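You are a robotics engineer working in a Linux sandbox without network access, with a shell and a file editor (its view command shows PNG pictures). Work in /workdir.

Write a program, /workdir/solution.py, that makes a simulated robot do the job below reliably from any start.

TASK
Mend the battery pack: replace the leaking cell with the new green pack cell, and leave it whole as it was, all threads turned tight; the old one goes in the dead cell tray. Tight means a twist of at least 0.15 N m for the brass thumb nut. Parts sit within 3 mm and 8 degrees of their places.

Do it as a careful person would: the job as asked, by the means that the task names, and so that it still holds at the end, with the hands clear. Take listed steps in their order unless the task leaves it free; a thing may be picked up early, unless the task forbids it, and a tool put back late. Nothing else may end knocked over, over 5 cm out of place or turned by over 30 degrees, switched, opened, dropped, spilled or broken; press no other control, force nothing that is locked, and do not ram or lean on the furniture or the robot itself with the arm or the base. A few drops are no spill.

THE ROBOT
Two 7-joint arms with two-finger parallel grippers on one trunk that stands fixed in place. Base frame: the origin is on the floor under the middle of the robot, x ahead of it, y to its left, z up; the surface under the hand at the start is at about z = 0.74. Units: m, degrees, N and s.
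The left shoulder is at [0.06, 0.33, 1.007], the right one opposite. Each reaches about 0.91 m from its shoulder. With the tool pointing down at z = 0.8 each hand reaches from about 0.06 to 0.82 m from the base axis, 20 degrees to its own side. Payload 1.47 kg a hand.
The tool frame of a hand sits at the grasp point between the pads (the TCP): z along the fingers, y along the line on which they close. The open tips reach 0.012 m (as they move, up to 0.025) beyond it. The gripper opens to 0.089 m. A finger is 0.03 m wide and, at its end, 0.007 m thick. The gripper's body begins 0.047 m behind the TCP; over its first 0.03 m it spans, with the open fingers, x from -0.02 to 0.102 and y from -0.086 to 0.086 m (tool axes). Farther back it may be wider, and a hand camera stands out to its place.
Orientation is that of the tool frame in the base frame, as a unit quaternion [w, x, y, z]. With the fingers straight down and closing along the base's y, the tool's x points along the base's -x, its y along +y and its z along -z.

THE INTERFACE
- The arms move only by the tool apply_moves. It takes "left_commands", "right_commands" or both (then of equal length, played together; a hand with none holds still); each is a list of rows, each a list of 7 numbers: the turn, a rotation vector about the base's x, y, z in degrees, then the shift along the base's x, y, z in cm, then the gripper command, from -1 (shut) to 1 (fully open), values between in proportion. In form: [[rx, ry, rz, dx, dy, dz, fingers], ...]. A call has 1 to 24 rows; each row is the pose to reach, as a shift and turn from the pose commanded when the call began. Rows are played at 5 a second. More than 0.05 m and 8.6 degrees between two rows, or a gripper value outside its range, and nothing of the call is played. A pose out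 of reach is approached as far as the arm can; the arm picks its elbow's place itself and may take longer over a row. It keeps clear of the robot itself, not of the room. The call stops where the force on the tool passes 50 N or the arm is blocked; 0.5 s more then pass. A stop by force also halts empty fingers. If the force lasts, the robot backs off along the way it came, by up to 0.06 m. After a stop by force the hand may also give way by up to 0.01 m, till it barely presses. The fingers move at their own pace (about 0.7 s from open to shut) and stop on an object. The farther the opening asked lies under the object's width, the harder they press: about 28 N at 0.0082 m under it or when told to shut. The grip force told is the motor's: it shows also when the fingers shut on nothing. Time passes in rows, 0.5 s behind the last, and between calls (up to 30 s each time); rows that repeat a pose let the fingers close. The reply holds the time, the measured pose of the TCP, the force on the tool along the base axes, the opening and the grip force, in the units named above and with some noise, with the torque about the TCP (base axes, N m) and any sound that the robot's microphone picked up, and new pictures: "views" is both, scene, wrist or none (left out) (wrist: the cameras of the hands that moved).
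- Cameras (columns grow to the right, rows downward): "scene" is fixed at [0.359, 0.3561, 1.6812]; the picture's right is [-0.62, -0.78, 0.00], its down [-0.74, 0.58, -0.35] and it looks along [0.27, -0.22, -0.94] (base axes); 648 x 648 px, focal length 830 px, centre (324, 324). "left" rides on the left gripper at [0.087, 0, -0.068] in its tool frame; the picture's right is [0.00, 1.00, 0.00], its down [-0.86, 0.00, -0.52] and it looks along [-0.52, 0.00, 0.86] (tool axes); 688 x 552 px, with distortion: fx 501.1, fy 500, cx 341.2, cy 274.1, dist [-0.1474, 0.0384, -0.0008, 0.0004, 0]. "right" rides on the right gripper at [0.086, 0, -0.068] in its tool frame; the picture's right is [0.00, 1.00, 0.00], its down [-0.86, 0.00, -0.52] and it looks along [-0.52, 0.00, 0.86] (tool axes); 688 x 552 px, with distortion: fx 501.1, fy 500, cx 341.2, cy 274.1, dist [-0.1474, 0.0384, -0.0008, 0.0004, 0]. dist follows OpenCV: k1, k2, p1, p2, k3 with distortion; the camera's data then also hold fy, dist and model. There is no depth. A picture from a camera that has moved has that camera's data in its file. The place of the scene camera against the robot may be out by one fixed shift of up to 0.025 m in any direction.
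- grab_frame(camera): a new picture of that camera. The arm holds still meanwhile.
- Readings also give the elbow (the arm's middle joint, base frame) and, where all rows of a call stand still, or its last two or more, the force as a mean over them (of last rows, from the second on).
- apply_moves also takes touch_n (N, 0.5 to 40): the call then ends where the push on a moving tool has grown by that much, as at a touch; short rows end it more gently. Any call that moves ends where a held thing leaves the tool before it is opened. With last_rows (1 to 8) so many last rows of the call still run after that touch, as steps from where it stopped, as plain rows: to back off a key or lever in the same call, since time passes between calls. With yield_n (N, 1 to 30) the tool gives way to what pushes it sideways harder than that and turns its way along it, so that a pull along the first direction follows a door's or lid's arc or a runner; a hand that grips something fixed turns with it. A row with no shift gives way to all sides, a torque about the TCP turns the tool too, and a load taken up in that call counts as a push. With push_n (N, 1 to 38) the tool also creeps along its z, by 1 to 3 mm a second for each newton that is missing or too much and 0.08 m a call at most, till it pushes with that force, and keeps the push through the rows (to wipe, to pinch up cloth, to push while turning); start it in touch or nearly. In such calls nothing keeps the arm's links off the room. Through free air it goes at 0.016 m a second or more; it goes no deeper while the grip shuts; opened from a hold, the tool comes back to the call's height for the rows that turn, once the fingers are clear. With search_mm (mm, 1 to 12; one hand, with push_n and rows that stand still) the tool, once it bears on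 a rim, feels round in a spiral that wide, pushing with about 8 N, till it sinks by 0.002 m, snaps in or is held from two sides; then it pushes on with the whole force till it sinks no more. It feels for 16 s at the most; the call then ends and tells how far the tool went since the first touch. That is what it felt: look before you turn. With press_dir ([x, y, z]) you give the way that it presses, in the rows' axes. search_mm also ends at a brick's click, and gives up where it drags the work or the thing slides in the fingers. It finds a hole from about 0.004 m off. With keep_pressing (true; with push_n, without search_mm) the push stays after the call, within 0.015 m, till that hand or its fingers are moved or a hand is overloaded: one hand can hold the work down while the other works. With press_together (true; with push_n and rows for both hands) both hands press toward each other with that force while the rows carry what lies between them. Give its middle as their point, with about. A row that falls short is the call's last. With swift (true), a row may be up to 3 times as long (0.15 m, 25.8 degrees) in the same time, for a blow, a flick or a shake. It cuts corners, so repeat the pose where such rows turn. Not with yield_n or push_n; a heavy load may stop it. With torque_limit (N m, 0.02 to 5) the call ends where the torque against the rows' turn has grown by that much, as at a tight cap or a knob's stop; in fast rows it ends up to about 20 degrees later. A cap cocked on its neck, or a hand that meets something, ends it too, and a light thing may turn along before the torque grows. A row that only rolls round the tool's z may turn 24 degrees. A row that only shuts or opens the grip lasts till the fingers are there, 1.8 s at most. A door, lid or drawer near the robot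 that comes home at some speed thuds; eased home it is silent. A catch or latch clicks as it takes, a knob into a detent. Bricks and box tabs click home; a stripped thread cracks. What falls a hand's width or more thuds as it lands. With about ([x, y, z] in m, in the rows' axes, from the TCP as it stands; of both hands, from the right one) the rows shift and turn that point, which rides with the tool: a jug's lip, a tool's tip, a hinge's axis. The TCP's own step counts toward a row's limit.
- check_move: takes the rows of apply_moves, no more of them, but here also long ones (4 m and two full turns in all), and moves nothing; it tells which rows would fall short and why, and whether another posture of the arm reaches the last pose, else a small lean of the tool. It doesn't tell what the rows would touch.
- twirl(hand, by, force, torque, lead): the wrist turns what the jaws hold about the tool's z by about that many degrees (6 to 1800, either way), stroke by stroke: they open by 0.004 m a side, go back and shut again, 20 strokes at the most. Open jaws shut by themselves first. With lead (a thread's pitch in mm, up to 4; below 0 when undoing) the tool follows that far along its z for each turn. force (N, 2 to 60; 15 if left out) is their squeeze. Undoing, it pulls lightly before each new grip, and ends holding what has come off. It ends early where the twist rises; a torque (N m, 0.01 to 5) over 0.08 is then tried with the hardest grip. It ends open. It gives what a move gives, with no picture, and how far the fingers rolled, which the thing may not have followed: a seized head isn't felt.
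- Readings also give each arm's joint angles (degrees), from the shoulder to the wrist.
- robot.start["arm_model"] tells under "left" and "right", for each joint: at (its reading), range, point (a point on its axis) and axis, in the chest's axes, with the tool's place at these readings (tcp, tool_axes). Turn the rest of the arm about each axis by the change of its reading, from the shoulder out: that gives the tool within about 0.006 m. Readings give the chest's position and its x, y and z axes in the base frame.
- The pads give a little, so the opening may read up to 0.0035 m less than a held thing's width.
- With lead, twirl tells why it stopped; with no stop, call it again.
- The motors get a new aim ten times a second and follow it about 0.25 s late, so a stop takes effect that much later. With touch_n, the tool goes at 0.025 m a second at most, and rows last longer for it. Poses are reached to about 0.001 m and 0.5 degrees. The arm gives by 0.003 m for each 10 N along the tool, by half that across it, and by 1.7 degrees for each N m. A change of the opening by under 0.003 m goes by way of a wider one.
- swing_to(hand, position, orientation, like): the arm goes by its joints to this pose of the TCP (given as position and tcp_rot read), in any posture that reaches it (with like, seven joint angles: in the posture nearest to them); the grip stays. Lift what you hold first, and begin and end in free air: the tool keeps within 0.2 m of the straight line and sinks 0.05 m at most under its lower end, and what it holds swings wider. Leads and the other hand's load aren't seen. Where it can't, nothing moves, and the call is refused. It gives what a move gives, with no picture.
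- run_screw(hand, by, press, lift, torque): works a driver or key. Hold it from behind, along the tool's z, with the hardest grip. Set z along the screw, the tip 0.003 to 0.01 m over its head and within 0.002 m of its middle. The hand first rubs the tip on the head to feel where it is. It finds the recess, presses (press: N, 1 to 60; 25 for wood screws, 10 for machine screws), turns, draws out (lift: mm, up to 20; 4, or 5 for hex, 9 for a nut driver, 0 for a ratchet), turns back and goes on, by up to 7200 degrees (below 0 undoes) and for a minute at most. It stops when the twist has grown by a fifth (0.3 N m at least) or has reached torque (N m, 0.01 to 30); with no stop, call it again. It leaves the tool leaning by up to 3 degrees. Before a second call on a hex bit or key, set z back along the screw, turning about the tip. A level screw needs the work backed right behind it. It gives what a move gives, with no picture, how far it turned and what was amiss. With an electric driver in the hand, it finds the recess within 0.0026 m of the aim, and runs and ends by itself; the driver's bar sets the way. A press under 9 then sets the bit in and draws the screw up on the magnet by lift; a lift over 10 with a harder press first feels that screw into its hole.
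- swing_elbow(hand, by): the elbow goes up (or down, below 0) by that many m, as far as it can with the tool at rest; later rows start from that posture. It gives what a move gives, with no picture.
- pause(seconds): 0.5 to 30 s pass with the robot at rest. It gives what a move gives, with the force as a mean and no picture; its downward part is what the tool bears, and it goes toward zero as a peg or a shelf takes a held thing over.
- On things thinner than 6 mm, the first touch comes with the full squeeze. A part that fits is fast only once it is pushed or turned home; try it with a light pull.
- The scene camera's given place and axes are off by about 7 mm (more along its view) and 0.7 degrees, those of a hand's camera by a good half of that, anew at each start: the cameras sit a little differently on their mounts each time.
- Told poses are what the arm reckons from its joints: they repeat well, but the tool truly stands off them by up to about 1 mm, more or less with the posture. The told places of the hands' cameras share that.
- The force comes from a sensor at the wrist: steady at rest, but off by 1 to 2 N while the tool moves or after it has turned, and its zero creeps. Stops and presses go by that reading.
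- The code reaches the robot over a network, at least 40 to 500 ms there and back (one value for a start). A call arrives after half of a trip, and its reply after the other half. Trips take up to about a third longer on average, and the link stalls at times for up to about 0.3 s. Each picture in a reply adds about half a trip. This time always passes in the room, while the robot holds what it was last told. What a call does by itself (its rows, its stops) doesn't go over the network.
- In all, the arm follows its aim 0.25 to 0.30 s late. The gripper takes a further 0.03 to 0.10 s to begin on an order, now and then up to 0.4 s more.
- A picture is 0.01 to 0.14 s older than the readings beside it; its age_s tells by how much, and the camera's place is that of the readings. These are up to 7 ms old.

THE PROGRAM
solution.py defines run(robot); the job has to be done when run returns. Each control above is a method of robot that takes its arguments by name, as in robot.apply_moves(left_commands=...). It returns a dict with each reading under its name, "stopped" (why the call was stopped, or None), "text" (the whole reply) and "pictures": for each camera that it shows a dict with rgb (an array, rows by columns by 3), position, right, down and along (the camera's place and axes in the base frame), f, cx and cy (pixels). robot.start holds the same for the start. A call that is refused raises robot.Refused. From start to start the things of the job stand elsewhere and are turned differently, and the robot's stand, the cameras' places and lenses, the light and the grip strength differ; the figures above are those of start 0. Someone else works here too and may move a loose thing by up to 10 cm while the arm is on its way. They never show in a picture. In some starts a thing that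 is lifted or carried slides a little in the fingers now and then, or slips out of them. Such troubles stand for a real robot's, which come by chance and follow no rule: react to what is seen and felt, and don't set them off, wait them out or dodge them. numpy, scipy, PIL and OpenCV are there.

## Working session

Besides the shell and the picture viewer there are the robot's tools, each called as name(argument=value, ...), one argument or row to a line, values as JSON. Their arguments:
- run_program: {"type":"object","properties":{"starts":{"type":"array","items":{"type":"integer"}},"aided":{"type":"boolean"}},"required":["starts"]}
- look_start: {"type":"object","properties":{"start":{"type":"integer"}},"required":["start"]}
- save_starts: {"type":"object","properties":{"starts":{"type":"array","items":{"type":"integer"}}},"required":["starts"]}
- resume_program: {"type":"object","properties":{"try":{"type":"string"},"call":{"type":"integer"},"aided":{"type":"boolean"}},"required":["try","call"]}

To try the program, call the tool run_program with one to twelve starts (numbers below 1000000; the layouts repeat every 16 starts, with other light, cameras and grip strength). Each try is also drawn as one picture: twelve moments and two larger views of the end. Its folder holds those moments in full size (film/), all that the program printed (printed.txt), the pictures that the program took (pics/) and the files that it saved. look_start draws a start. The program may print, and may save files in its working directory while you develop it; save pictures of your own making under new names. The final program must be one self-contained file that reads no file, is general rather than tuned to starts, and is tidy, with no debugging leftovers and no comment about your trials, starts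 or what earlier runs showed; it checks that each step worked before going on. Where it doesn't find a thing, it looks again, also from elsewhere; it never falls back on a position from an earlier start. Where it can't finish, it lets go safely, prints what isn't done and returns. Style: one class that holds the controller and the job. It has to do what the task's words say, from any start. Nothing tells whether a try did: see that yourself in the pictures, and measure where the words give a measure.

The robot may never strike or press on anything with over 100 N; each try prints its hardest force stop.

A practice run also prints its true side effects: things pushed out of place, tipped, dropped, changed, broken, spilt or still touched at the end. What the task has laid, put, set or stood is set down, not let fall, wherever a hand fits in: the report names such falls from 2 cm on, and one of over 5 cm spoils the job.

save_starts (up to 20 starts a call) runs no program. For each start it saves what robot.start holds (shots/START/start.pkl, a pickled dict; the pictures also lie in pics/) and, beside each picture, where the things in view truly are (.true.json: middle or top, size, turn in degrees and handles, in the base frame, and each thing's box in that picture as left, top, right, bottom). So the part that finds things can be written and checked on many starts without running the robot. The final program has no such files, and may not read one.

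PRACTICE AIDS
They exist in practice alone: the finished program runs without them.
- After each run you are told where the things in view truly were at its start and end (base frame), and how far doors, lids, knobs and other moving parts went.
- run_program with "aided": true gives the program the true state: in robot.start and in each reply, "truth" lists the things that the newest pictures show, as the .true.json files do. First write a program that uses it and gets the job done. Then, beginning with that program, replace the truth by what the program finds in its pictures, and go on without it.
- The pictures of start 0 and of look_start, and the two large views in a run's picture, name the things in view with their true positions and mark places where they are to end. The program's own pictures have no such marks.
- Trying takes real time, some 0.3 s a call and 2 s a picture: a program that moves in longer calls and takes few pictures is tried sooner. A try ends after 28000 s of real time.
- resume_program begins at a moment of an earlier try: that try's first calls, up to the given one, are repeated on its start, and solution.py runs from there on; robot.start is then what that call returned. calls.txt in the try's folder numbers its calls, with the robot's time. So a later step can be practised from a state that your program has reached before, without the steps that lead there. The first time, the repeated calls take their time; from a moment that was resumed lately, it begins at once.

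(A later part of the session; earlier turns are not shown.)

```bash
cd /workdir; grep -n "check_move" runs/035_start100/calls.txt | cut -d: -f1 | tr '\n' ' '; echo; sed -n 255,400p runs/035_start100/calls.txt | cut -c1-200 | paste - - - - ; grep -n "TROUBLE\|hold_down.* r\[" runs/034_start36/log.txt | cut -c1-220 | head -40
```

```text
39 47 109 121 182 197 211 227 228 229 240 255 271 272 273 283 284 285 286 287 288 301 302 303 311 327 343 344 345 356 357 358 366 385 412 413 414 423 444 460 488 522 551 582 613 639 696 703 726 775 782 799 808 
255 527.1 s check_move	256 528.7 s swing_elbow	257 534.3 s apply_moves	258 535.5 s apply_moves
259 536.9 s swing_elbow	260 540.3 s apply_moves	261 540.6 s grab_frame	262 542.9 s apply_moves
263 544.1 s apply_moves	264 546.1 s apply_moves	265 548.6 s apply_moves	266 550.0 s apply_moves
267 551.6 s apply_moves	268 553.4 s apply_moves	269 555.7 s apply_moves	270 556.0 s grab_frame
271 557.1 s check_move	272 557.4 s check_move	273 557.7 s check_move	274 559.1 s apply_moves
275 562.7 s apply_moves	276 568.4 s apply_moves	277 569.4 s apply_moves	278 570.6 s apply_moves
279 575.8 s apply_moves	280 577.4 s swing_elbow	281 578.9 s apply_moves	282 579.1 s grab_frame
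283 580.4 s check_move	284 580.7 s check_move	285 581.0 s check_move	286 581.5 s check_move
287 581.8 s check_move	288 582.1 s check_move	289 583.7 s apply_moves	290 585.0 s swing_elbow
291 591.1 s apply_moves	292 592.5 s apply_moves	293 593.5 s apply_moves	294 594.5 s apply_moves
295 596.0 s apply_moves	296 601.7 s apply_moves	297 602.9 s apply_moves	298 604.6 s swing_elbow
299 605.8 s apply_moves	300 606.1 s grab_frame	301 607.4 s check_move	302 607.7 s check_move
303 608.0 s check_move	304 609.6 s apply_moves	305 610.9 s swing_elbow	306 616.9 s apply_moves
307 618.9 s apply_moves	308 621.4 s apply_moves	309 623.7 s apply_moves	310 625.7 s apply_moves
311 626.1 s check_move	312 628.3 s apply_moves	313 628.6 s grab_frame	314 630.1 s apply_moves
315 633.7 s apply_moves	316 634.0 s grab_frame	317 635.5 s apply_moves	318 636.8 s pause
319 638.2 s apply_moves	320 642.5 s apply_moves	321 643.8 s pause	322 645.6 s apply_moves
323 648.2 s apply_moves	324 650.2 s apply_moves	325 655.4 s apply_moves	326 655.7 s grab_frame
327 657.9 s check_move	328 662.6 s apply_moves	329 663.8 s apply_moves	330 665.3 s swing_elbow
331 666.5 s swing_elbow	332 669.8 s apply_moves	333 670.0 s grab_frame	334 672.2 s apply_moves
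335 674.2 s apply_moves	336 677.7 s apply_moves	337 679.2 s apply_moves	338 680.4 s swing_elbow
339 682.1 s apply_moves	340 684.2 s apply_moves	341 686.2 s apply_moves	342 686.5 s grab_frame
343 687.8 s check_move	344 688.1 s check_move	345 688.4 s check_move	346 689.9 s swing_elbow
347 693.5 s apply_moves	348 694.9 s swing_elbow	349 700.4 s apply_moves	350 701.4 s apply_moves
351 702.6 s apply_moves	352 707.8 s apply_moves	353 709.6 s swing_elbow	354 711.0 s apply_moves
355 711.3 s grab_frame	356 712.6 s check_move	357 712.9 s check_move	358 713.2 s check_move
359 714.9 s apply_moves	360 716.1 s swing_elbow	361 721.3 s apply_moves	362 723.4 s apply_moves
363 726.0 s apply_moves	364 728.8 s apply_moves	365 730.8 s apply_moves	366 731.3 s check_move
367 733.4 s apply_moves	368 733.7 s grab_frame	369 735.2 s apply_moves	370 736.4 s apply_moves
371 737.7 s apply_moves	372 741.3 s apply_moves	373 741.6 s grab_frame	374 743.2 s pause
375 744.8 s apply_moves	376 749.0 s apply_moves	377 750.3 s pause	378 752.1 s apply_moves
379 754.8 s apply_moves	380 756.6 s apply_moves	381 757.6 s apply_moves	382 760.8 s apply_moves
383 766.2 s apply_moves	384 766.5 s grab_frame	385 768.7 s check_move	386 770.2 s swing_elbow
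387 771.4 s swing_elbow	388 775.0 s apply_moves	389 776.3 s apply_moves	390 779.5 s apply_moves
391 779.8 s grab_frame	392 782.1 s apply_moves	393 784.1 s apply_moves	394 787.6 s apply_moves
395 789.0 s apply_moves	396 790.6 s apply_moves	397 792.2 s apply_moves	398 794.3 s apply_moves
399 795.9 s apply_moves	400 796.2 s grab_frame		
380:TROUBLE the thumb nut is not where it was
496:314 t=645.2 move<hold_down<pick_up<take_off [23] r[0.3043 0.2370 0.9128 | -90.3 -0.1 41.4] F[2.8, 2.6, -0.4] T-0.26 w0.0 j85,27,-8,98,-46,56,16
497:315 t=646.1 move<hold_down<pick_up<take_off [2] r[0.3040 0.2367 0.9135 | -90.3 -0.1 41.4] F[2.8, 2.7, -0.8] T-0.27 w0.0 j85,27,-8,98,-46,56,16
498:TROUBLE the right hand fell short of its goal
511:326 t=665.5 move<hold_down<pick_up<take_off [24] r[0.3124 0.1991 0.9230 | 102.9 -0.5 -38.8] F[2.4, 4.5, 0.3] T-0.33 w0.0 j-40,-43,105,118,14,29,144
512:327 t=667.0 move<hold_down<pick_up<take_off [3] r[0.3055 0.2340 0.9143 | 93.4 0.4 -40.9] F[2.4, 3.6, -0.3] T-0.32 w0.0 j-51,-44,116,104,-1,40,165
513:328 t=667.9 move<hold_down<pick_up<take_off [2] r[0.3052 0.2341 0.9146 | 93.5 0.4 -40.8] F[3.0, 3.5, 0.0] T-0.31 w0.0 j-50,-44,116,104,-1,40,165
514:TROUBLE the right hand fell short of its goal
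528:340 t=688.1 move<hold_down<pick_up<take_off [21] r[0.3166 0.1677 0.8960 | 135.3 -0.0 -49.8] F[3.4, 4.2, -0.1] T-0.05 w0.0 j126,29,-60,116,176,-5,-52
529:341 t=690.1 move<hold_down<pick_up<take_off [6] r[0.3753 0.2281 0.8053 | 135.0 0.0 -49.9] F[3.7, 4.2, 0.3] T-0.04 w0.0 j106,49,-43,100,157,2,-25
530:342 t=692.4 move<creep<hold_down<pick_up [8, 2.5] r[0.3860 0.2377 0.7743 | 135.1 0.1 -50.0] F[0.1, 0.2, -0.3] T0.0 w0.0 j105,56,-43,96,154,4,-19
531:343 t=694.8 feel<hold_down<pick_up<take_off [15, 3] r[0.3860 0.2377 0.7685 | 135.1 0.1 -50.0] F[-0.1, -0.1, 0.8] T-0.02 w0.0 j105,57,-43,96,155,4,-19 STOP stopped in row 8 (right hand):
532:344 t=696.7 hold_down<pick_up<take_off<go [6, 30, [0, 0, -1], True] r[0.3866 0.2381 0.7680 | 134.9 -0.1 -50.8] F[-9.2, -10.8, 31.2] T0.04 w0.0 j106,58,-45,96,156,5,-18
580:383 t=765.9 move<hold_down<pick_up<take_off [21] r[0.3236 0.1634 0.8963 | 135.1 -0.1 -50.3] F[0.2, -0.2, 1.0] T0.02 w0.0 j131,32,-62,119,150,-2,-21
581:384 t=767.8 move<hold_down<pick_up<take_off [6] r[0.3834 0.2228 0.8048 | 135.0 -0.2 -49.6] F[-0.2, 0.3, 0.1] T-0.05 w0.0 j108,51,-46,102,147,4,-13
582:385 t=770.1 move<creep<hold_down<pick_up [8, 2.5] r[0.3949 0.2337 0.7750 | 134.9 -0.0 -50.0] F[0.1, -0.1, 0.1] T0.01 w0.0 j106,57,-46,97,149,6,-12
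583:386 t=771.9 feel<hold_down<pick_up<take_off [15, 3] r[0.3949 0.2351 0.7725 | 134.9 0.1 -50.0] F[0.1, 1.3, 0.5] T-0.04 w0.0 j106,58,-45,97,149,6,-11 STOP stopped in row 5 (right hand):
584:387 t=773.8 hold_down<pick_up<take_off<go [6, 30, [0, 0, -1], True] r[0.3956 0.2384 0.7682 | 135.0 -0.2 -51.1] F[-7.0, -2.4, 31.0] T-0.05 w0.0 j107,60,-47,96,151,8,-11
627:421 t=841.5 move<hold_down<pick_up<take_off [24] r[0.3104 0.2189 0.9185 | 96.6 0.2 -40.4] F[-0.4, -0.6, 0.5] T0.05 w0.0 j122,31,-53,109,-22,38,175
628:422 t=842.5 move<hold_down<pick_up<take_off [2] r[0.3063 0.2333 0.9141 | 93.3 0.1 -41.2] F[-0.6, -1.2, -0.3] T0.11 w0.0 j123,37,-55,104,-16,41,175
629:423 t=843.4 move<hold_down<pick_up<take_off [2] r[0.3053 0.2332 0.9141 | 93.2 -0.0 -41.1] F[-1.0, -0.4, -0.2] T0.04 w0.0 j123,37,-55,104,-16,41,175
630:424 t=844.3 move<hold_down<pick_up<take_off [2] r[0.3053 0.2333 0.9141 | 93.2 -0.0 -41.1] F[-0.9, -0.7, 0.0] T0.07 w0.0 j123,37,-55,104,-16,41,175
631:TROUBLE the right hand fell short of its goal
645:436 t=865.2 move<hold_down<pick_up<take_off [23] r[0.3047 0.2356 0.9126 | -90.2 -0.2 41.5] F[-0.7, -1.2, -1.0] T0.12 w0.0 j108,31,-36,100,-31,49,8
646:437 t=866.2 move<hold_down<pick_up<take_off [2] r[0.3043 0.2354 0.9130 | -90.1 0.0 41.4] F[-0.5, -1.5, -0.8] T0.14 w0.0 j108,31,-36,100,-31,49,8
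647:TROUBLE the right hand fell short of its goal
660:448 t=884.6 move<hold_down<pick_up<take_off [21] r[0.3171 0.1667 0.8957 | 135.0 -0.0 -49.9] F[-0.4, 0.2, 0.0] T-0.05 w0.0 j127,25,-58,142,16,-20,108
661:449 t=886.5 move<hold_down<pick_up<take_off [6] r[0.3755 0.2261 0.8058 | 135.0 0.0 -50.0] F[-0.5, 0.0, 0.0] T-0.03 w0.0 j96,44,-34,123,6,-26,118
662:450 t=889.1 move<creep<hold_down<pick_up [9, 2.5] r[0.3868 0.2368 0.7741 | 135.0 -0.0 -49.9] F[0.0, 0.3, 0.1] T-0.02 w0.0 j92,50,-31,118,6,-27,118
663:451 t=891.4 feel<hold_down<pick_up<take_off [15, 3] r[0.3868 0.2373 0.7685 | 135.0 -0.0 -49.9] F[0.1, -0.2, 0.4] T0.0 w0.0 j93,51,-33,118,4,-27,122 STOP stopped in row 8 (right hand):
664:452 t=893.3 hold_down<pick_up<take_off<go [6, 30, [0, 0, -1], True] r[0.3870 0.2375 0.7682 | 135.0 -0.4 -51.0] F[-9.3, -14.2, 31.0] T-0.01 w0.0 j93,52,-33,118,5,-29,122
818:552 t=1074.6 move<hold_down<pick_up<discard [20] r[0.3050 0.1714 0.8961 | -60.2 0.1 50.0] F[-1.2, -1.9, -0.3] T0.12 w0.0 j81,10,-12,129,-90,28,30
819:553 t=1076.5 move<hold_down<pick_up<discard [6] r[0.3785 0.2136 0.8051 | -59.7 -0.1 50.0] F[-1.2, -2.0, -0.7] T0.13 w0.0 j78,33,-17,110,-104,19,44
820:554 t=1078.8 move<creep<hold_down<pick_up [8, 2.5] r[0.3925 0.2216 0.7746 | -60.2 -0.1 50.0] F[0.2, 0.1, 0.0] T0.01 w0.0 j76,39,-16,106,-107,19,48
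821:555 t=1081.2 feel<hold_down<pick_up<discard [15, 3] r[0.3923 0.2213 0.7686 | -60.2 -0.1 50.0] F[0.3, -0.1, 0.6] T0.02 w0.0 j75,40,-16,105,-108,19,50 STOP stopped in row 8 (right hand):
822:556 t=1083.3 hold_down<pick_up<discard<go [6, 30, [0, 0, -1], True] r[0.3925 0.2218 0.7682 | -60.4 0.2 50.9] F[-7.2, -13.8, 30.5] T-0.01 w0.0 j75,40,-15,105,-110,20,52
1210:TROUBLE the thumb nut is not where it was
```

```bash
cd /workdir; grep -n "does not come off" runs/0[23]*/log.txt | cut -c1-200; for s in 104 111; do grep -n "check_move" runs/035_start$s/calls.txt | cut -d: -f1 | tr '\n' ' '; echo; done
```

```text
runs/022_start0/log.txt:464:TROUBLE the board does not come off
runs/022_start0/log.txt:490:TROUBLE the board does not come off
runs/022_start0/log.txt:516:TROUBLE the board does not come off
runs/022_start0/log.txt:583:TROUBLE the board does not come off
runs/024_start2/log.txt:381:TROUBLE the clamp bar does not come off
runs/024_start2/log.txt:1292:TROUBLE the thumb nut does not come off
runs/024_start4/log.txt:995:TROUBLE the cover does not come off
runs/028_start30/log.txt:862:TROUBLE the thumb nut does not come off
runs/028_start30/log.txt:898:TROUBLE the thumb nut does not come off
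runs/034_start43/log.txt:722:TROUBLE the leaking cell does not come off
37 45 104 116 196 207 221 236 237 238 248 263 276 277 278 286 302 315 316 317 324 341 362 363 364 373 394 395 396 403 422 448 481 515 548 580 607 632 694 701 726 779 786 802 
35 42 100 111 172 184 198 211 212 213 221 235 250 251 252 261 276 293 294 295 304 319 338 339 340 351 372 373 374 381 401 418 450 484 514 546 577 605 669 676 707 772 779 795 802 
```

```bash
cd /workdir; sed -n 700,760p runs/034_start43/log.txt | cut -c1-230; sed -n 362,415p runs/035_start104/calls.txt | paste - - - - ; sed -n 338,392p runs/035_start111/calls.txt | paste - - - - 
```

```text
449 t=825.0 move<hold_down<pick_up<discard [6] r[0.4874 0.1591 0.8096 | 135.3 -0.0 -42.0] F[1.9, 2.4, 1.2] T-0.03 w0.0 j39,38,22,111,60,-21,31
450 t=827.4 move<creep<hold_down<pick_up [9, 2.5] r[0.4974 0.1679 0.7769 | 134.8 0.0 -42.0] F[-0.1, 0.0, -0.1] T0.0 w0.0 j38,46,24,107,56,-24,33
451 t=829.6 feel<hold_down<pick_up<discard [15, 3] r[0.4976 0.1682 0.7696 | 134.8 0.0 -42.0] F[0.2, 0.0, 0.3] T0.0 w0.0 j37,47,25,106,54,-25,33 STOP stopped in row 8 (right hand):
452 t=831.5 hold_down<pick_up<discard<go [6, 30, [0, 0, -1], True] r[0.4978 0.1690 0.7688 | 134.7 0.2 -43.5] F[-10.5, -12.4, 31.4] T0.03 w0.0 j35,48,28,107,50,-28,35
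453 check every row is in reach
   chose [0.5709 0.1632 0.7837 | -44.0 0.0 0.0] [0.0074 0.007 ]
454 t=832.9 move<travel<reach_for<pick_up [3] l[0.5713 0.1635 0.8489 | -43.9 -0.0 -0.1] F[-0.4, 0.6, -0.3] T0.0 w0.0224 sw30 j69,36,-59,108,37,57,130
455 VIEW 67 look<reach_for<pick_up<discard
   fit pack(table) v[67] [0.5712 0.1625 0.7404 | -44.0 0.0 0.0] sup 0.76 seen 0.75 d [0.0007 -0.0003 0.0000 | -0.0 0.0 0.0]
456 t=834.2 move<settle<reach_for<pick_up [2] l[0.5714 0.1627 0.8484 | -43.9 -0.0 -0.1] F[-0.5, 0.9, -0.4] T0.0 w0.0224 sw31 j69,36,-59,108,37,57,130
457 t=837.6 move<creep<reach_for<pick_up [14, 2.5] l[0.5706 0.1622 0.7840 | -44.0 0.0 0.4] F[-0.5, -0.1, 0.2] T0.01 w0.0224 sw32 j65,42,-52,110,43,50,126
458 VIEW 68 look<reach_for<pick_up<discard
   fit pack(table) v[68] [0.5714 0.1624 0.7404 | -44.0 0.0 0.0] sup 0.58 seen 0.55 d [0.0002 0.0001 0.0000 | 0.0 0.0 0.0]
459 t=839.7 move<settle<reach_for<pick_up [2] l[0.5716 0.1623 0.7836 | -44.0 -0.3 -0.0] F[-1.9, -0.9, 2.6] T0.02 w0.022 sw31 j64,42,-52,110,43,50,126
460 t=840.8 load<grip<pick_up<discard pause[0.5] l[0.5716 0.1623 0.7836 | -44.0 -0.3 -0.0] F[-1.7, -0.7, 2.6] T0.01 w0.022 sw31 j64,42,-52,110,43,50,126
461 t=842.0 fingers<grip<pick_up<discard [2] l[0.5711 0.1619 0.7833 | -44.0 -0.1 -0.1] F[-4.3, -1.5, 2.8] T0.03 w0.0183 sw31 j64,42,-52,110,43,50,126
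462 t=846.2 feel<pick_up<discard<go [17, 20] l[0.5719 0.1627 0.8024 | -44.0 -0.3 -0.0] F[-0.1, 0.4, -0.5] T-0.01 w0.0183 sw31 j65,40,-54,110,41,52,127 HEARD pop
463 t=847.2 load<pick_up<discard<go pause[0.5] l[0.5721 0.1624 0.8025 | -44.0 -0.3 -0.0] F[0.1, 0.1, -0.7] T0.0 w0.0183 sw31 j65,40,-54,110,41,52,127
464 t=848.9 move<creep<pick_up<discard [5, 2.5] l[0.5715 0.1622 0.7898 | -43.9 -0.3 0.1] F[2.0, 0.0, -1.8] T0.11 w0.0183 sw31 j65,41,-52,110,42,50,127 STOP stopped in row 4 (left hand): 
465 t=849.9 move<creep<pick_up<discard [3, 2.5] l[0.5715 0.1623 0.7895 | -43.9 0.0 -0.3] F[2.7, 0.2, -1.7] T0.05 w0.0183 sw31 j64,41,-52,109,42,51,127 STOP stopped in row 2 (left hand): 
   gap of leaking cell: 6.20 mm
466 t=850.9 fingers<release<release<pick_up [2] l[0.5710 0.1621 0.7900 | -44.4 0.0 -0.3] F[0.4, 0.1, -0.4] T-0.01 w0.022 sw31 j64,41,-52,110,42,51,126
TROUBLE the leaking cell does not come off
467 t=854.4 move<recover<recover<go [14] l[0.5711 0.1621 0.9100 | -44.3 0.0 -0.3] F[0.2, 0.1, -0.6] T-0.01 w0.022 sw27 j71,30,-62,105,30,64,134
468 t=856.8 let_up<recover<recover<go [9] r[0.4973 0.1684 0.7925 | 134.8 0.0 -42.0] F[0.0, 0.1, -0.3] T-0.01 w0.0 j40,43,21,107,59,-21,31
469 t=858.6 move<let_up<recover<recover [6] r[0.4362 0.1061 0.9112 | 135.3 0.0 -42.1] F[0.0, -0.1, -0.2] T0.0 w0.0 j84,13,-25,130,65,-6,40
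470 t=863.2 move<let_up<recover<recover [20] r[0.4196 -0.3598 1.0601 | -100.1 0.0 0.0] F[-2.0, -0.4, -0.8] T-0.01 w0.0 j61,-39,-47,122,-28,87,-58
471 t=865.5 move<travel<hold_down<pick_up [3] l[0.5569 0.1757 0.9411 | -44.9 -0.0 -0.4] F[0.2, 0.1, -0.1] T-0.01 w0.022 sw25 j76,25,-68,107,26,66,134
472 VIEW 69 look<hold_down<pick_up<discard
   fit pack(table) v[69] [0.5713 0.1634 0.7404 | -43.7 0.0 0.0] sup 0.82 seen 0.96 d [-0.0007 0.0007 0.0000 | 0.3 0.0 0.0]
473 check every row is in reach
   chose [0.5713 0.1634 0.7899 | -43.7 0.2 -0.3] [0.0073 0.007 ]
474 check every row is in reach
475 check every row is in reach
476 t=868.1 move<travel<hold_down<pick_up [3] l[0.5709 0.1629 0.9099 | -43.8 0.4 0.1] F[0.2, -0.3, -0.1] T0.0 w0.022 sw28 j72,31,-63,105,30,64,134
477 t=872.7 move<hold_down<pick_up<discard [20] r[0.4358 0.1066 0.9109 | 134.9 -0.4 -42.0] F[0.1, -0.2, -0.1] T0.0 w0.0 j82,13,-23,130,59,-6,45
478 t=874.5 move<hold_down<pick_up<discard [6] r[0.4891 0.1581 0.8097 | 135.0 0.2 -41.7] F[-0.1, 0.0, -0.2] T0.0 w0.0 j40,39,22,110,63,-21,28
479 t=876.9 move<creep<hold_down<pick_up [9, 2.5] r[0.4976 0.1682 0.7775 | 134.9 0.1 -42.2] F[0.1, -0.1, 0.1] T0.01 w0.0 j37,46,26,106,56,-24,31
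480 t=879.2 feel<hold_down<pick_up<discard [15, 3] r[0.4976 0.1681 0.7695 | 135.0 0.0 -42.1] F[0.1, -0.2, 0.4] T0.01 w0.0 j36,47,27,106,54,-26,32 STOP stopped in row 8 (right hand):
481 t=881.0 hold_down<pick_up<discard<go [6, 30, [0, 0, -1], True] r[0.4975 0.1688 0.7687 | 134.9 0.1 -43.5] F[-9.9, -11.6, 30.5] T0.02 w0.0 j34,49,29,107,51,-28,34
482 check every row is in reach
   chose [0.5713 0.1634 0.7899 | -43.7 0.2 -0.3] [0.0073 0.007 ]
483 t=883.3 move<travel<reach_for<pick_up [3] l[0.5718 0.1635 0.8542 | -43.8 0.3 -0.2] F[0.1, 0.2, -0.2] T0.0 w0.022 sw29 j68,35,-58,108,35,58,131
484 VIEW 70 look<reach_for<pick_up<discard
   fit pack(table) v[70] [0.5716 0.1634 0.7404 | -43.7 0.0 0.0] sup 0.78 seen 0.77 d [0.0001 0.0002 0.0000 | -0.0 0.0 0.0]
485 t=887.0 move<creep<reach_for<pick_up [14, 2.5] l[0.5719 0.1643 0.7898 | -43.8 0.3 -0.2] F[-0.1, -0.1, 0.2] T0.0 w0.022 sw31 j64,40,-51,109,41,51,127
486 VIEW 71 look<reach_for<pick_up<discard
   fit pack(table) v[71] [0.5717 0.1631 0.7404 | -43.6 0.0 0.0] sup 0.55 seen 0.59 d [0.0003 -0.0001 0.0000 | 0.1 0.0 0.0]
487 t=888.4 move<settle<reach_for<pick_up [2] l[0.5717 0.1626 0.7905 | -43.3 -0.3 -0.1] F[0.1, 0.3, 0.1] T0.01 w0.022 sw30 j64,40,-52,110,41,50,128
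488 t=889.4 load<grip<pick_up<discard pause[0.5] l[0.5714 0.1626 0.7901 | -43.3 -0.3 -0.1] F[-0.2, 0.2, 0.1] T0.0 w0.022 sw30 j64,40,-51,110,41,50,128
489 t=890.6 fingers<grip<pick_up<discard [2] l[0.5712 0.1625 0.7903 | -43.5 -0.3 -0.1] F[-0.4, -1.6, -0.1] T-0.12 w0.0183 sw30 j64,40,-51,110,41,50,127
490 t=894.6 feel<pick_up<discard<go [17, 20] l[0.5717 0.1621 0.8101 | -43.3 -0.3 -0.0] F[-0.2, -0.2, -0.7] T-0.01 w0.0183 sw30 j65,38,-53,110,39,52,129
491 t=895.7 load<pick_up<discard<go pause[0.5] l[0.5717 0.1622 0.8099 | -43.3 -0.3 -0.0] F[-0.1, 0.0, -0.5] T-0.01 w0.0183 sw30 j65,38,-53,110,39,52,129
492 t=897.5 move<pick_up<discard<go [6] l[0.5716 0.1628 0.8664 | -43.3 0.0 -0.6] F[-0.6, 0.1, -0.7] T0.0 w0.0183 sw29 j69,34,-59,107,34,59,132
493 t=899.9 let_up<pick_up<discard<go [9] r[0.4973 0.1681 0.7925 | 135.0 0.1 -42.1] F[0.0, 0.0, -0.1] T0.0 w0.0 j39,43,23,107,60,-22,30
494 t=901.8 move<let_up<pick_up<discard [6] r[0.4365 0.1059 0.9121 | 135.0 -0.0 -42.1] F[0.1, -0.4, 0.0] T0.02 w0.0 j86,13,-27,130,64,-6,40
495 t=906.5 move<let_up<pick_up<discard [20] r[0.4200 -0.3599 1.0598 | -99.9 0.1 0.1] F[-2.2, -0.4, -0.8] T-0.01 w0.0 j62,-40,-48,122,-28,87,-57
496 t=908.3 move<travel<discard<go [4] l[0.5721 0.1633 0.9009 | -43.2 0.0 -0.6] F[-0.1, -0.3, -0.5] T0.0 w0.0183 sw28 j70,31,-62,105,31,63,134
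497 t=909.6 tuck<move<travel<discard swing_elbow['left', -0.06866348843830261] l[0.5722 0.1627 0.9010 | -43.4 -0.1 -0.5] F[0.0, -0.2, -0.7] T0.0 w0.0183 sw56 j80,53,-84,103,55,78,120
498 t=914.5 move<travel<discard<go [21] l[0.6512 0.4222 0.9002 | -153.8 18.4 -0.2] F[0.3, -1.1, -0.2] T0.05 w0.0183 sw33 j50,36,-65,110,41,42,-7
499 t=915.7 tuck<move<travel<discard swing_elbow['left', -0.056226004171096786] l[0.6513 0.4219 0.8999 | -153.8 17.9 0.0] F[0.5, -0.9, 0.2] T0.04 w0.0183 sw55 j57,54,-81,107,62,56,-18
362 666.8 s check_move	363 667.0 s check_move	364 667.1 s check_move	365 668.6 s apply_moves
366 671.5 s apply_moves	367 672.7 s swing_elbow	368 676.8 s apply_moves	369 678.7 s apply_moves
370 681.0 s apply_moves	371 683.6 s apply_moves	372 685.5 s apply_moves	373 685.8 s check_move
374 687.9 s apply_moves	375 688.0 s grab_frame	376 689.3 s apply_moves	377 693.2 s apply_moves
378 694.2 s apply_moves	379 694.4 s grab_frame	380 695.7 s apply_moves	381 696.8 s pause
382 698.1 s apply_moves	383 702.2 s apply_moves	384 703.3 s pause	385 704.9 s apply_moves
386 706.0 s apply_moves	387 707.4 s apply_moves	388 710.7 s apply_moves	389 713.2 s apply_moves
390 715.1 s apply_moves	391 719.2 s apply_moves	392 721.7 s apply_moves	393 721.8 s grab_frame
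394 722.8 s check_move	395 722.9 s check_move	396 723.1 s check_move	397 724.6 s apply_moves
398 728.7 s apply_moves	399 730.6 s apply_moves	400 732.9 s apply_moves	401 735.1 s apply_moves
402 737.0 s apply_moves	403 737.3 s check_move	404 738.6 s apply_moves	405 738.7 s grab_frame
406 742.5 s apply_moves	407 742.6 s grab_frame	408 743.9 s pause	409 745.2 s apply_moves
410 750.1 s apply_moves	411 751.2 s pause	412 753.1 s apply_moves	413 755.6 s apply_moves
414 757.5 s apply_moves	415 761.6 s apply_moves		
338 693.1 s check_move	339 693.4 s check_move	340 693.7 s check_move	341 695.4 s apply_moves
342 696.9 s swing_elbow	343 698.2 s swing_elbow	344 701.6 s apply_moves	345 705.5 s apply_moves
346 707.7 s apply_moves	347 710.4 s apply_moves	348 711.6 s apply_moves	349 713.0 s apply_moves
350 715.1 s apply_moves	351 715.5 s check_move	352 717.0 s apply_moves	353 717.3 s grab_frame
354 718.9 s apply_moves	355 723.0 s apply_moves	356 724.3 s apply_moves	357 724.6 s grab_frame
358 726.1 s apply_moves	359 727.5 s pause	360 728.9 s apply_moves	361 733.2 s apply_moves
362 734.5 s pause	363 736.2 s apply_moves	364 737.5 s apply_moves	365 739.0 s apply_moves
366 742.6 s apply_moves	367 745.3 s apply_moves	368 747.3 s apply_moves	369 751.2 s apply_moves
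370 753.0 s apply_moves	371 753.3 s grab_frame	372 754.5 s check_move	373 754.8 s check_move
374 755.1 s check_move	375 756.8 s apply_moves	376 761.5 s apply_moves	377 763.5 s apply_moves
378 766.0 s apply_moves	379 767.5 s apply_moves	380 769.6 s apply_moves	381 770.0 s check_move
382 771.5 s apply_moves	383 771.8 s grab_frame	384 776.0 s apply_moves	385 776.3 s grab_frame
386 777.8 s apply_moves	387 779.1 s pause	388 780.5 s apply_moves	389 784.8 s apply_moves
390 786.1 s pause	391 788.1 s apply_moves	392 790.7 s apply_moves	
```

```bash
cd /workdir; grep -n "roll<unscrew\|comes_off\|TROUBLE" runs/034_start40/log.txt | grep -v "load<" | cut -c1-210 | sed -n 1,75p
```

```text
185:56 t=99.3 roll<unscrew<pick_up<take_off [23, 1] l[0.6002 0.2353 0.8318 | -29.7 0.1 -0.3] F[-2.8, 2.1, -0.7] T0.03 w0.0237 sw64 j70,64,-81,103,66,77,122
190:61 t=109.8 roll<unscrew<pick_up<take_off [15, 1] l[0.6005 0.2354 0.8323 | -29.9 0.1 -0.1] F[-0.7, 0.8, -0.5] T0.02 w0.0237 sw64 j70,64,-81,103,66,77,121
195:66 t=120.6 roll<unscrew<pick_up<take_off [15, 1] l[0.6006 0.2355 0.8328 | -30.1 0.2 -0.2] F[-1.3, 1.0, -0.4] T0.07 w0.0237 sw64 j70,64,-81,103,66,77,121
200:71 t=130.8 roll<unscrew<pick_up<take_off [15, 1] l[0.6005 0.2356 0.8337 | -29.8 0.3 -0.1] F[-2.3, 2.3, 0.0] T0.02 w0.0237 sw65 j70,65,-82,103,66,78,121
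205:76 t=140.6 roll<unscrew<pick_up<take_off [15, 0.12] l[0.6010 0.2357 0.8339 | 165.3 0.2 0.1] F[-0.5, -0.2, 0.5] T-0.06 w0.0237 sw39 j63,44,-64,105,46,61,-34 STOP stopped in row 7 (left hand): 
210:81 t=148.0 roll<unscrew<pick_up<take_off [15, 0.12] l[0.6012 0.2357 0.8343 | 145.9 0.2 0.2] F[-0.4, -0.9, 0.7] T-0.06 w0.0241 sw36 j61,42,-60,106,43,59,-52 STOP stopped in row 6 (left hand): 
215:86 t=156.4 roll<unscrew<pick_up<take_off [15, 0.12] l[0.6012 0.2358 0.8345 | 176.6 0.2 0.5] F[-0.1, -0.4, 0.5] T-0.08 w0.0241 sw40 j63,45,-64,105,47,61,-24 STOP stopped in row 7 (left hand): 
220:91 t=167.2 roll<unscrew<pick_up<take_off [15, 0.12] l[0.6006 0.2356 0.8354 | -29.7 0.1 0.2] F[-2.8, -0.9, -0.1] T0.02 w0.0237 sw64 j70,64,-81,103,65,76,122
225:96 t=175.7 roll<unscrew<pick_up<take_off [15, 0.12] l[0.6006 0.2362 0.8357 | 134.0 0.3 0.5] F[-0.6, 0.1, 0.1] T-0.04 w0.0237 sw33 j59,40,-58,106,41,58,-63 STOP stopped in row 5 (left hand): 
227:98 t=178.1 feel<comes_off<unscrew<pick_up [4, 3.53] l[0.6001 0.2360 0.8357 | 133.8 0.3 0.6] F[-1.6, -0.2, 0.4] T-0.01 w0.0237 sw33 j59,40,-58,106,40,58,-63 STOP stopped in row 3 (left hand): 
233:104 t=185.6 feel<comes_off<unscrew<pick_up [4, 3.69] l[0.5997 0.2363 0.8358 | 59.7 0.1 0.5] F[-0.8, 0.1, 0.1] T0.01 w0.0237 sw23 j50,32,-45,106,28,54,-129 STOP stopped in row 4 (left hand): 
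234:105 t=186.6 move<settle<comes_off<unscrew [2] l[0.6005 0.2366 0.8359 | 59.7 0.2 0.6] F[-3.0, 1.1, 0.4] T-0.01 w0.0237 sw23 j49,32,-45,106,28,54,-129
235:106 t=189.9 roll<unscrew<pick_up<take_off [15, 0.12] l[0.6014 0.2367 0.8363 | -179.7 0.2 0.8] F[0.4, 0.5, 0.7] T-0.1 w0.0237 sw40 j63,44,-65,106,47,61,-20 STOP stopped in row 8 (left hand): 
237:108 t=192.6 feel<comes_off<unscrew<pick_up [4, 4.24] l[0.6006 0.2368 0.8368 | -179.5 0.2 0.7] F[-0.4, 0.3, -1.6] T-0.02 w0.0237 sw40 j63,44,-65,106,47,61,-20 STOP stopped in row 4 (left hand): 
238:109 t=193.6 move<settle<comes_off<unscrew [2] l[0.6018 0.2372 0.8363 | -179.7 0.1 0.7] F[-2.0, 1.0, 0.2] T-0.03 w0.0237 sw40 j63,44,-64,105,47,62,-20
244:115 t=201.8 feel<comes_off<unscrew<pick_up [4, 3.76] l[0.6008 0.2367 0.8372 | 59.7 -0.1 1.0] F[-1.3, 0.5, 0.3] T-0.02 w0.0241 sw22 j48,32,-44,106,27,54,-128 STOP stopped in row 4 (left hand): 
245:116 t=202.8 move<settle<comes_off<unscrew [2] l[0.6015 0.2370 0.8372 | 59.7 0.1 1.0] F[-3.0, 0.8, 0.4] T-0.02 w0.0241 sw22 j48,32,-44,106,27,54,-128
246:117 t=208.1 roll<unscrew<pick_up<take_off [15, 0.12] l[0.6021 0.2360 0.8380 | -30.4 0.4 0.9] F[-0.4, 1.4, 0.1] T0.05 w0.0241 sw63 j70,63,-81,103,64,76,122
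248:119 t=211.1 feel<comes_off<unscrew<pick_up [4, 4.65] l[0.6025 0.2363 0.8392 | -30.4 0.2 0.9] F[-0.7, 0.4, -2.1] T-0.01 w0.0241 sw63 j70,63,-81,103,64,76,122 STOP stopped in row 4 (left hand): 
249:120 t=212.1 move<settle<comes_off<unscrew [2] l[0.6022 0.2368 0.8385 | -30.4 0.5 0.8] F[-0.8, 0.6, -1.8] T0.0 w0.0241 sw63 j70,63,-81,103,64,76,122
250:121 t=213.1 move<settle<comes_off<unscrew [2] l[0.6019 0.2367 0.8383 | -30.3 0.5 0.8] F[-0.4, 2.9, -1.1] T0.01 w0.0241 sw63 j70,63,-81,103,64,76,122
256:127 t=222.3 feel<comes_off<unscrew<pick_up [4, 3.98] l[0.6016 0.2354 0.8378 | 59.9 0.2 1.2] F[-0.6, -0.2, -0.3] T0.01 w0.0241 sw22 j48,32,-44,105,26,54,-128 STOP stopped in row 3 (left hand): 
257:128 t=228.0 roll<unscrew<pick_up<take_off [15, 0.12] l[0.6004 0.2350 0.8382 | -30.3 0.5 0.7] F[-3.6, 1.3, 1.4] T0.05 w0.0241 sw62 j70,62,-81,103,63,76,122
259:130 t=230.5 feel<comes_off<unscrew<pick_up [4, 4.85] l[0.6012 0.2349 0.8412 | -30.4 0.6 0.8] F[-2.4, 0.8, -1.4] T0.0 w0.0241 sw62 j70,62,-81,103,63,76,122
294:158 t=278.0 roll<unscrew<pick_up<take_off [15, 1] l[0.6641 0.1231 0.8317 | -29.8 -0.0 -0.1] F[0.8, 0.4, -1.0] T0.13 w0.0237 sw48 j56,58,-60,78,51,72,144
299:163 t=286.8 roll<unscrew<pick_up<take_off [10, 1] l[0.6636 0.1233 0.8319 | -29.5 -0.0 -0.1] F[0.9, 1.0, -0.5] T0.13 w0.0237 sw49 j57,59,-61,78,52,72,144
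304:168 t=295.3 roll<unscrew<pick_up<take_off [10, 1] l[0.6633 0.1233 0.8326 | -29.9 0.0 0.0] F[-2.4, 0.2, -0.8] T0.14 w0.0237 sw49 j57,59,-61,78,52,72,143
309:173 t=304.0 roll<unscrew<pick_up<take_off [10, 1] l[0.6633 0.1233 0.8331 | -29.9 0.1 -0.1] F[-0.2, 0.4, -0.9] T0.15 w0.0237 sw49 j57,59,-61,78,52,73,143
314:178 t=312.8 roll<unscrew<pick_up<take_off [10, 1] l[0.6636 0.1230 0.8337 | -29.5 0.1 -0.0] F[-0.2, 1.1, -0.4] T0.14 w0.0237 sw49 j57,59,-61,78,52,73,144
319:183 t=321.7 roll<unscrew<pick_up<take_off [10, 1] l[0.6639 0.1228 0.8340 | -30.4 0.4 0.0] F[0.7, 0.9, -1.3] T0.15 w0.0237 sw49 j57,59,-61,78,51,73,143
324:188 t=330.2 roll<unscrew<pick_up<take_off [10, 0.12] l[0.6634 0.1232 0.8345 | -30.1 0.2 -0.1] F[-1.0, -0.1, -1.5] T0.11 w0.0237 sw48 j57,58,-60,78,51,73,143
329:193 t=338.8 roll<unscrew<pick_up<take_off [10, 0.12] l[0.6641 0.1225 0.8346 | -29.9 0.4 0.0] F[-1.7, -0.6, -1.0] T0.13 w0.0237 sw49 j57,59,-61,77,52,74,144
334:198 t=347.9 roll<unscrew<pick_up<take_off [10, 0.12] l[0.6641 0.1227 0.8353 | -30.1 0.1 -0.0] F[0.3, 0.3, -0.8] T0.13 w0.0237 sw49 j57,59,-61,78,52,73,143
339:203 t=356.8 roll<unscrew<pick_up<take_off [10, 0.12] l[0.6640 0.1228 0.8356 | -30.0 0.0 0.0] F[0.1, 0.8, -0.9] T0.1 w0.0237 sw49 j57,59,-62,78,52,73,143
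344:208 t=365.9 roll<unscrew<pick_up<take_off [10, 0.12] l[0.6641 0.1228 0.8357 | -30.2 0.0 0.0] F[-0.2, 0.6, -1.3] T0.15 w0.0237 sw50 j57,59,-62,78,52,73,143
349:213 t=374.4 roll<unscrew<pick_up<take_off [10, 0.12] l[0.6640 0.1227 0.8361 | -29.7 0.0 0.0] F[-0.4, 0.3, -0.9] T0.12 w0.0237 sw50 j57,59,-62,78,52,73,143
354:218 t=383.1 roll<unscrew<pick_up<take_off [10, 0.12] l[0.6640 0.1229 0.8360 | -30.1 0.1 0.1] F[0.6, 0.4, -0.9] T0.1 w0.0237 sw49 j57,59,-61,78,51,73,143
356:220 t=385.6 feel<comes_off<unscrew<pick_up [4, 3.5] l[0.6639 0.1230 0.8402 | -30.2 0.1 0.1] F[0.2, 0.0, -0.3] T0.0 w0.0237 sw49 j57,58,-61,78,51,73,143
551:TROUBLE the clamp bar slipped out of the fingers
1040:TROUBLE the thumb nut slipped out of the fingers
```

```bash
cd /workdir; for f in runs/0[23]*/log.txt; do n=$(grep "roll<unscrew" $f | grep -c STOP); [ $n -gt 0 ] && echo $f $n; done | tr '\n' ';'
```

```text
runs/026_start14/log.txt 1;runs/026_start3/log.txt 2;runs/026_start6/log.txt 1;runs/026_start9/log.txt 6;runs/027_start10/log.txt 2;runs/027_start11/log.txt 2;runs/027_start14/log.txt 2;runs/027_start3/log.txt 2;runs/027_start6/log.txt 2;runs/027_start9/log.txt 1;runs/028_start18/log.txt 2;runs/034_start40/log.txt 5;
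```

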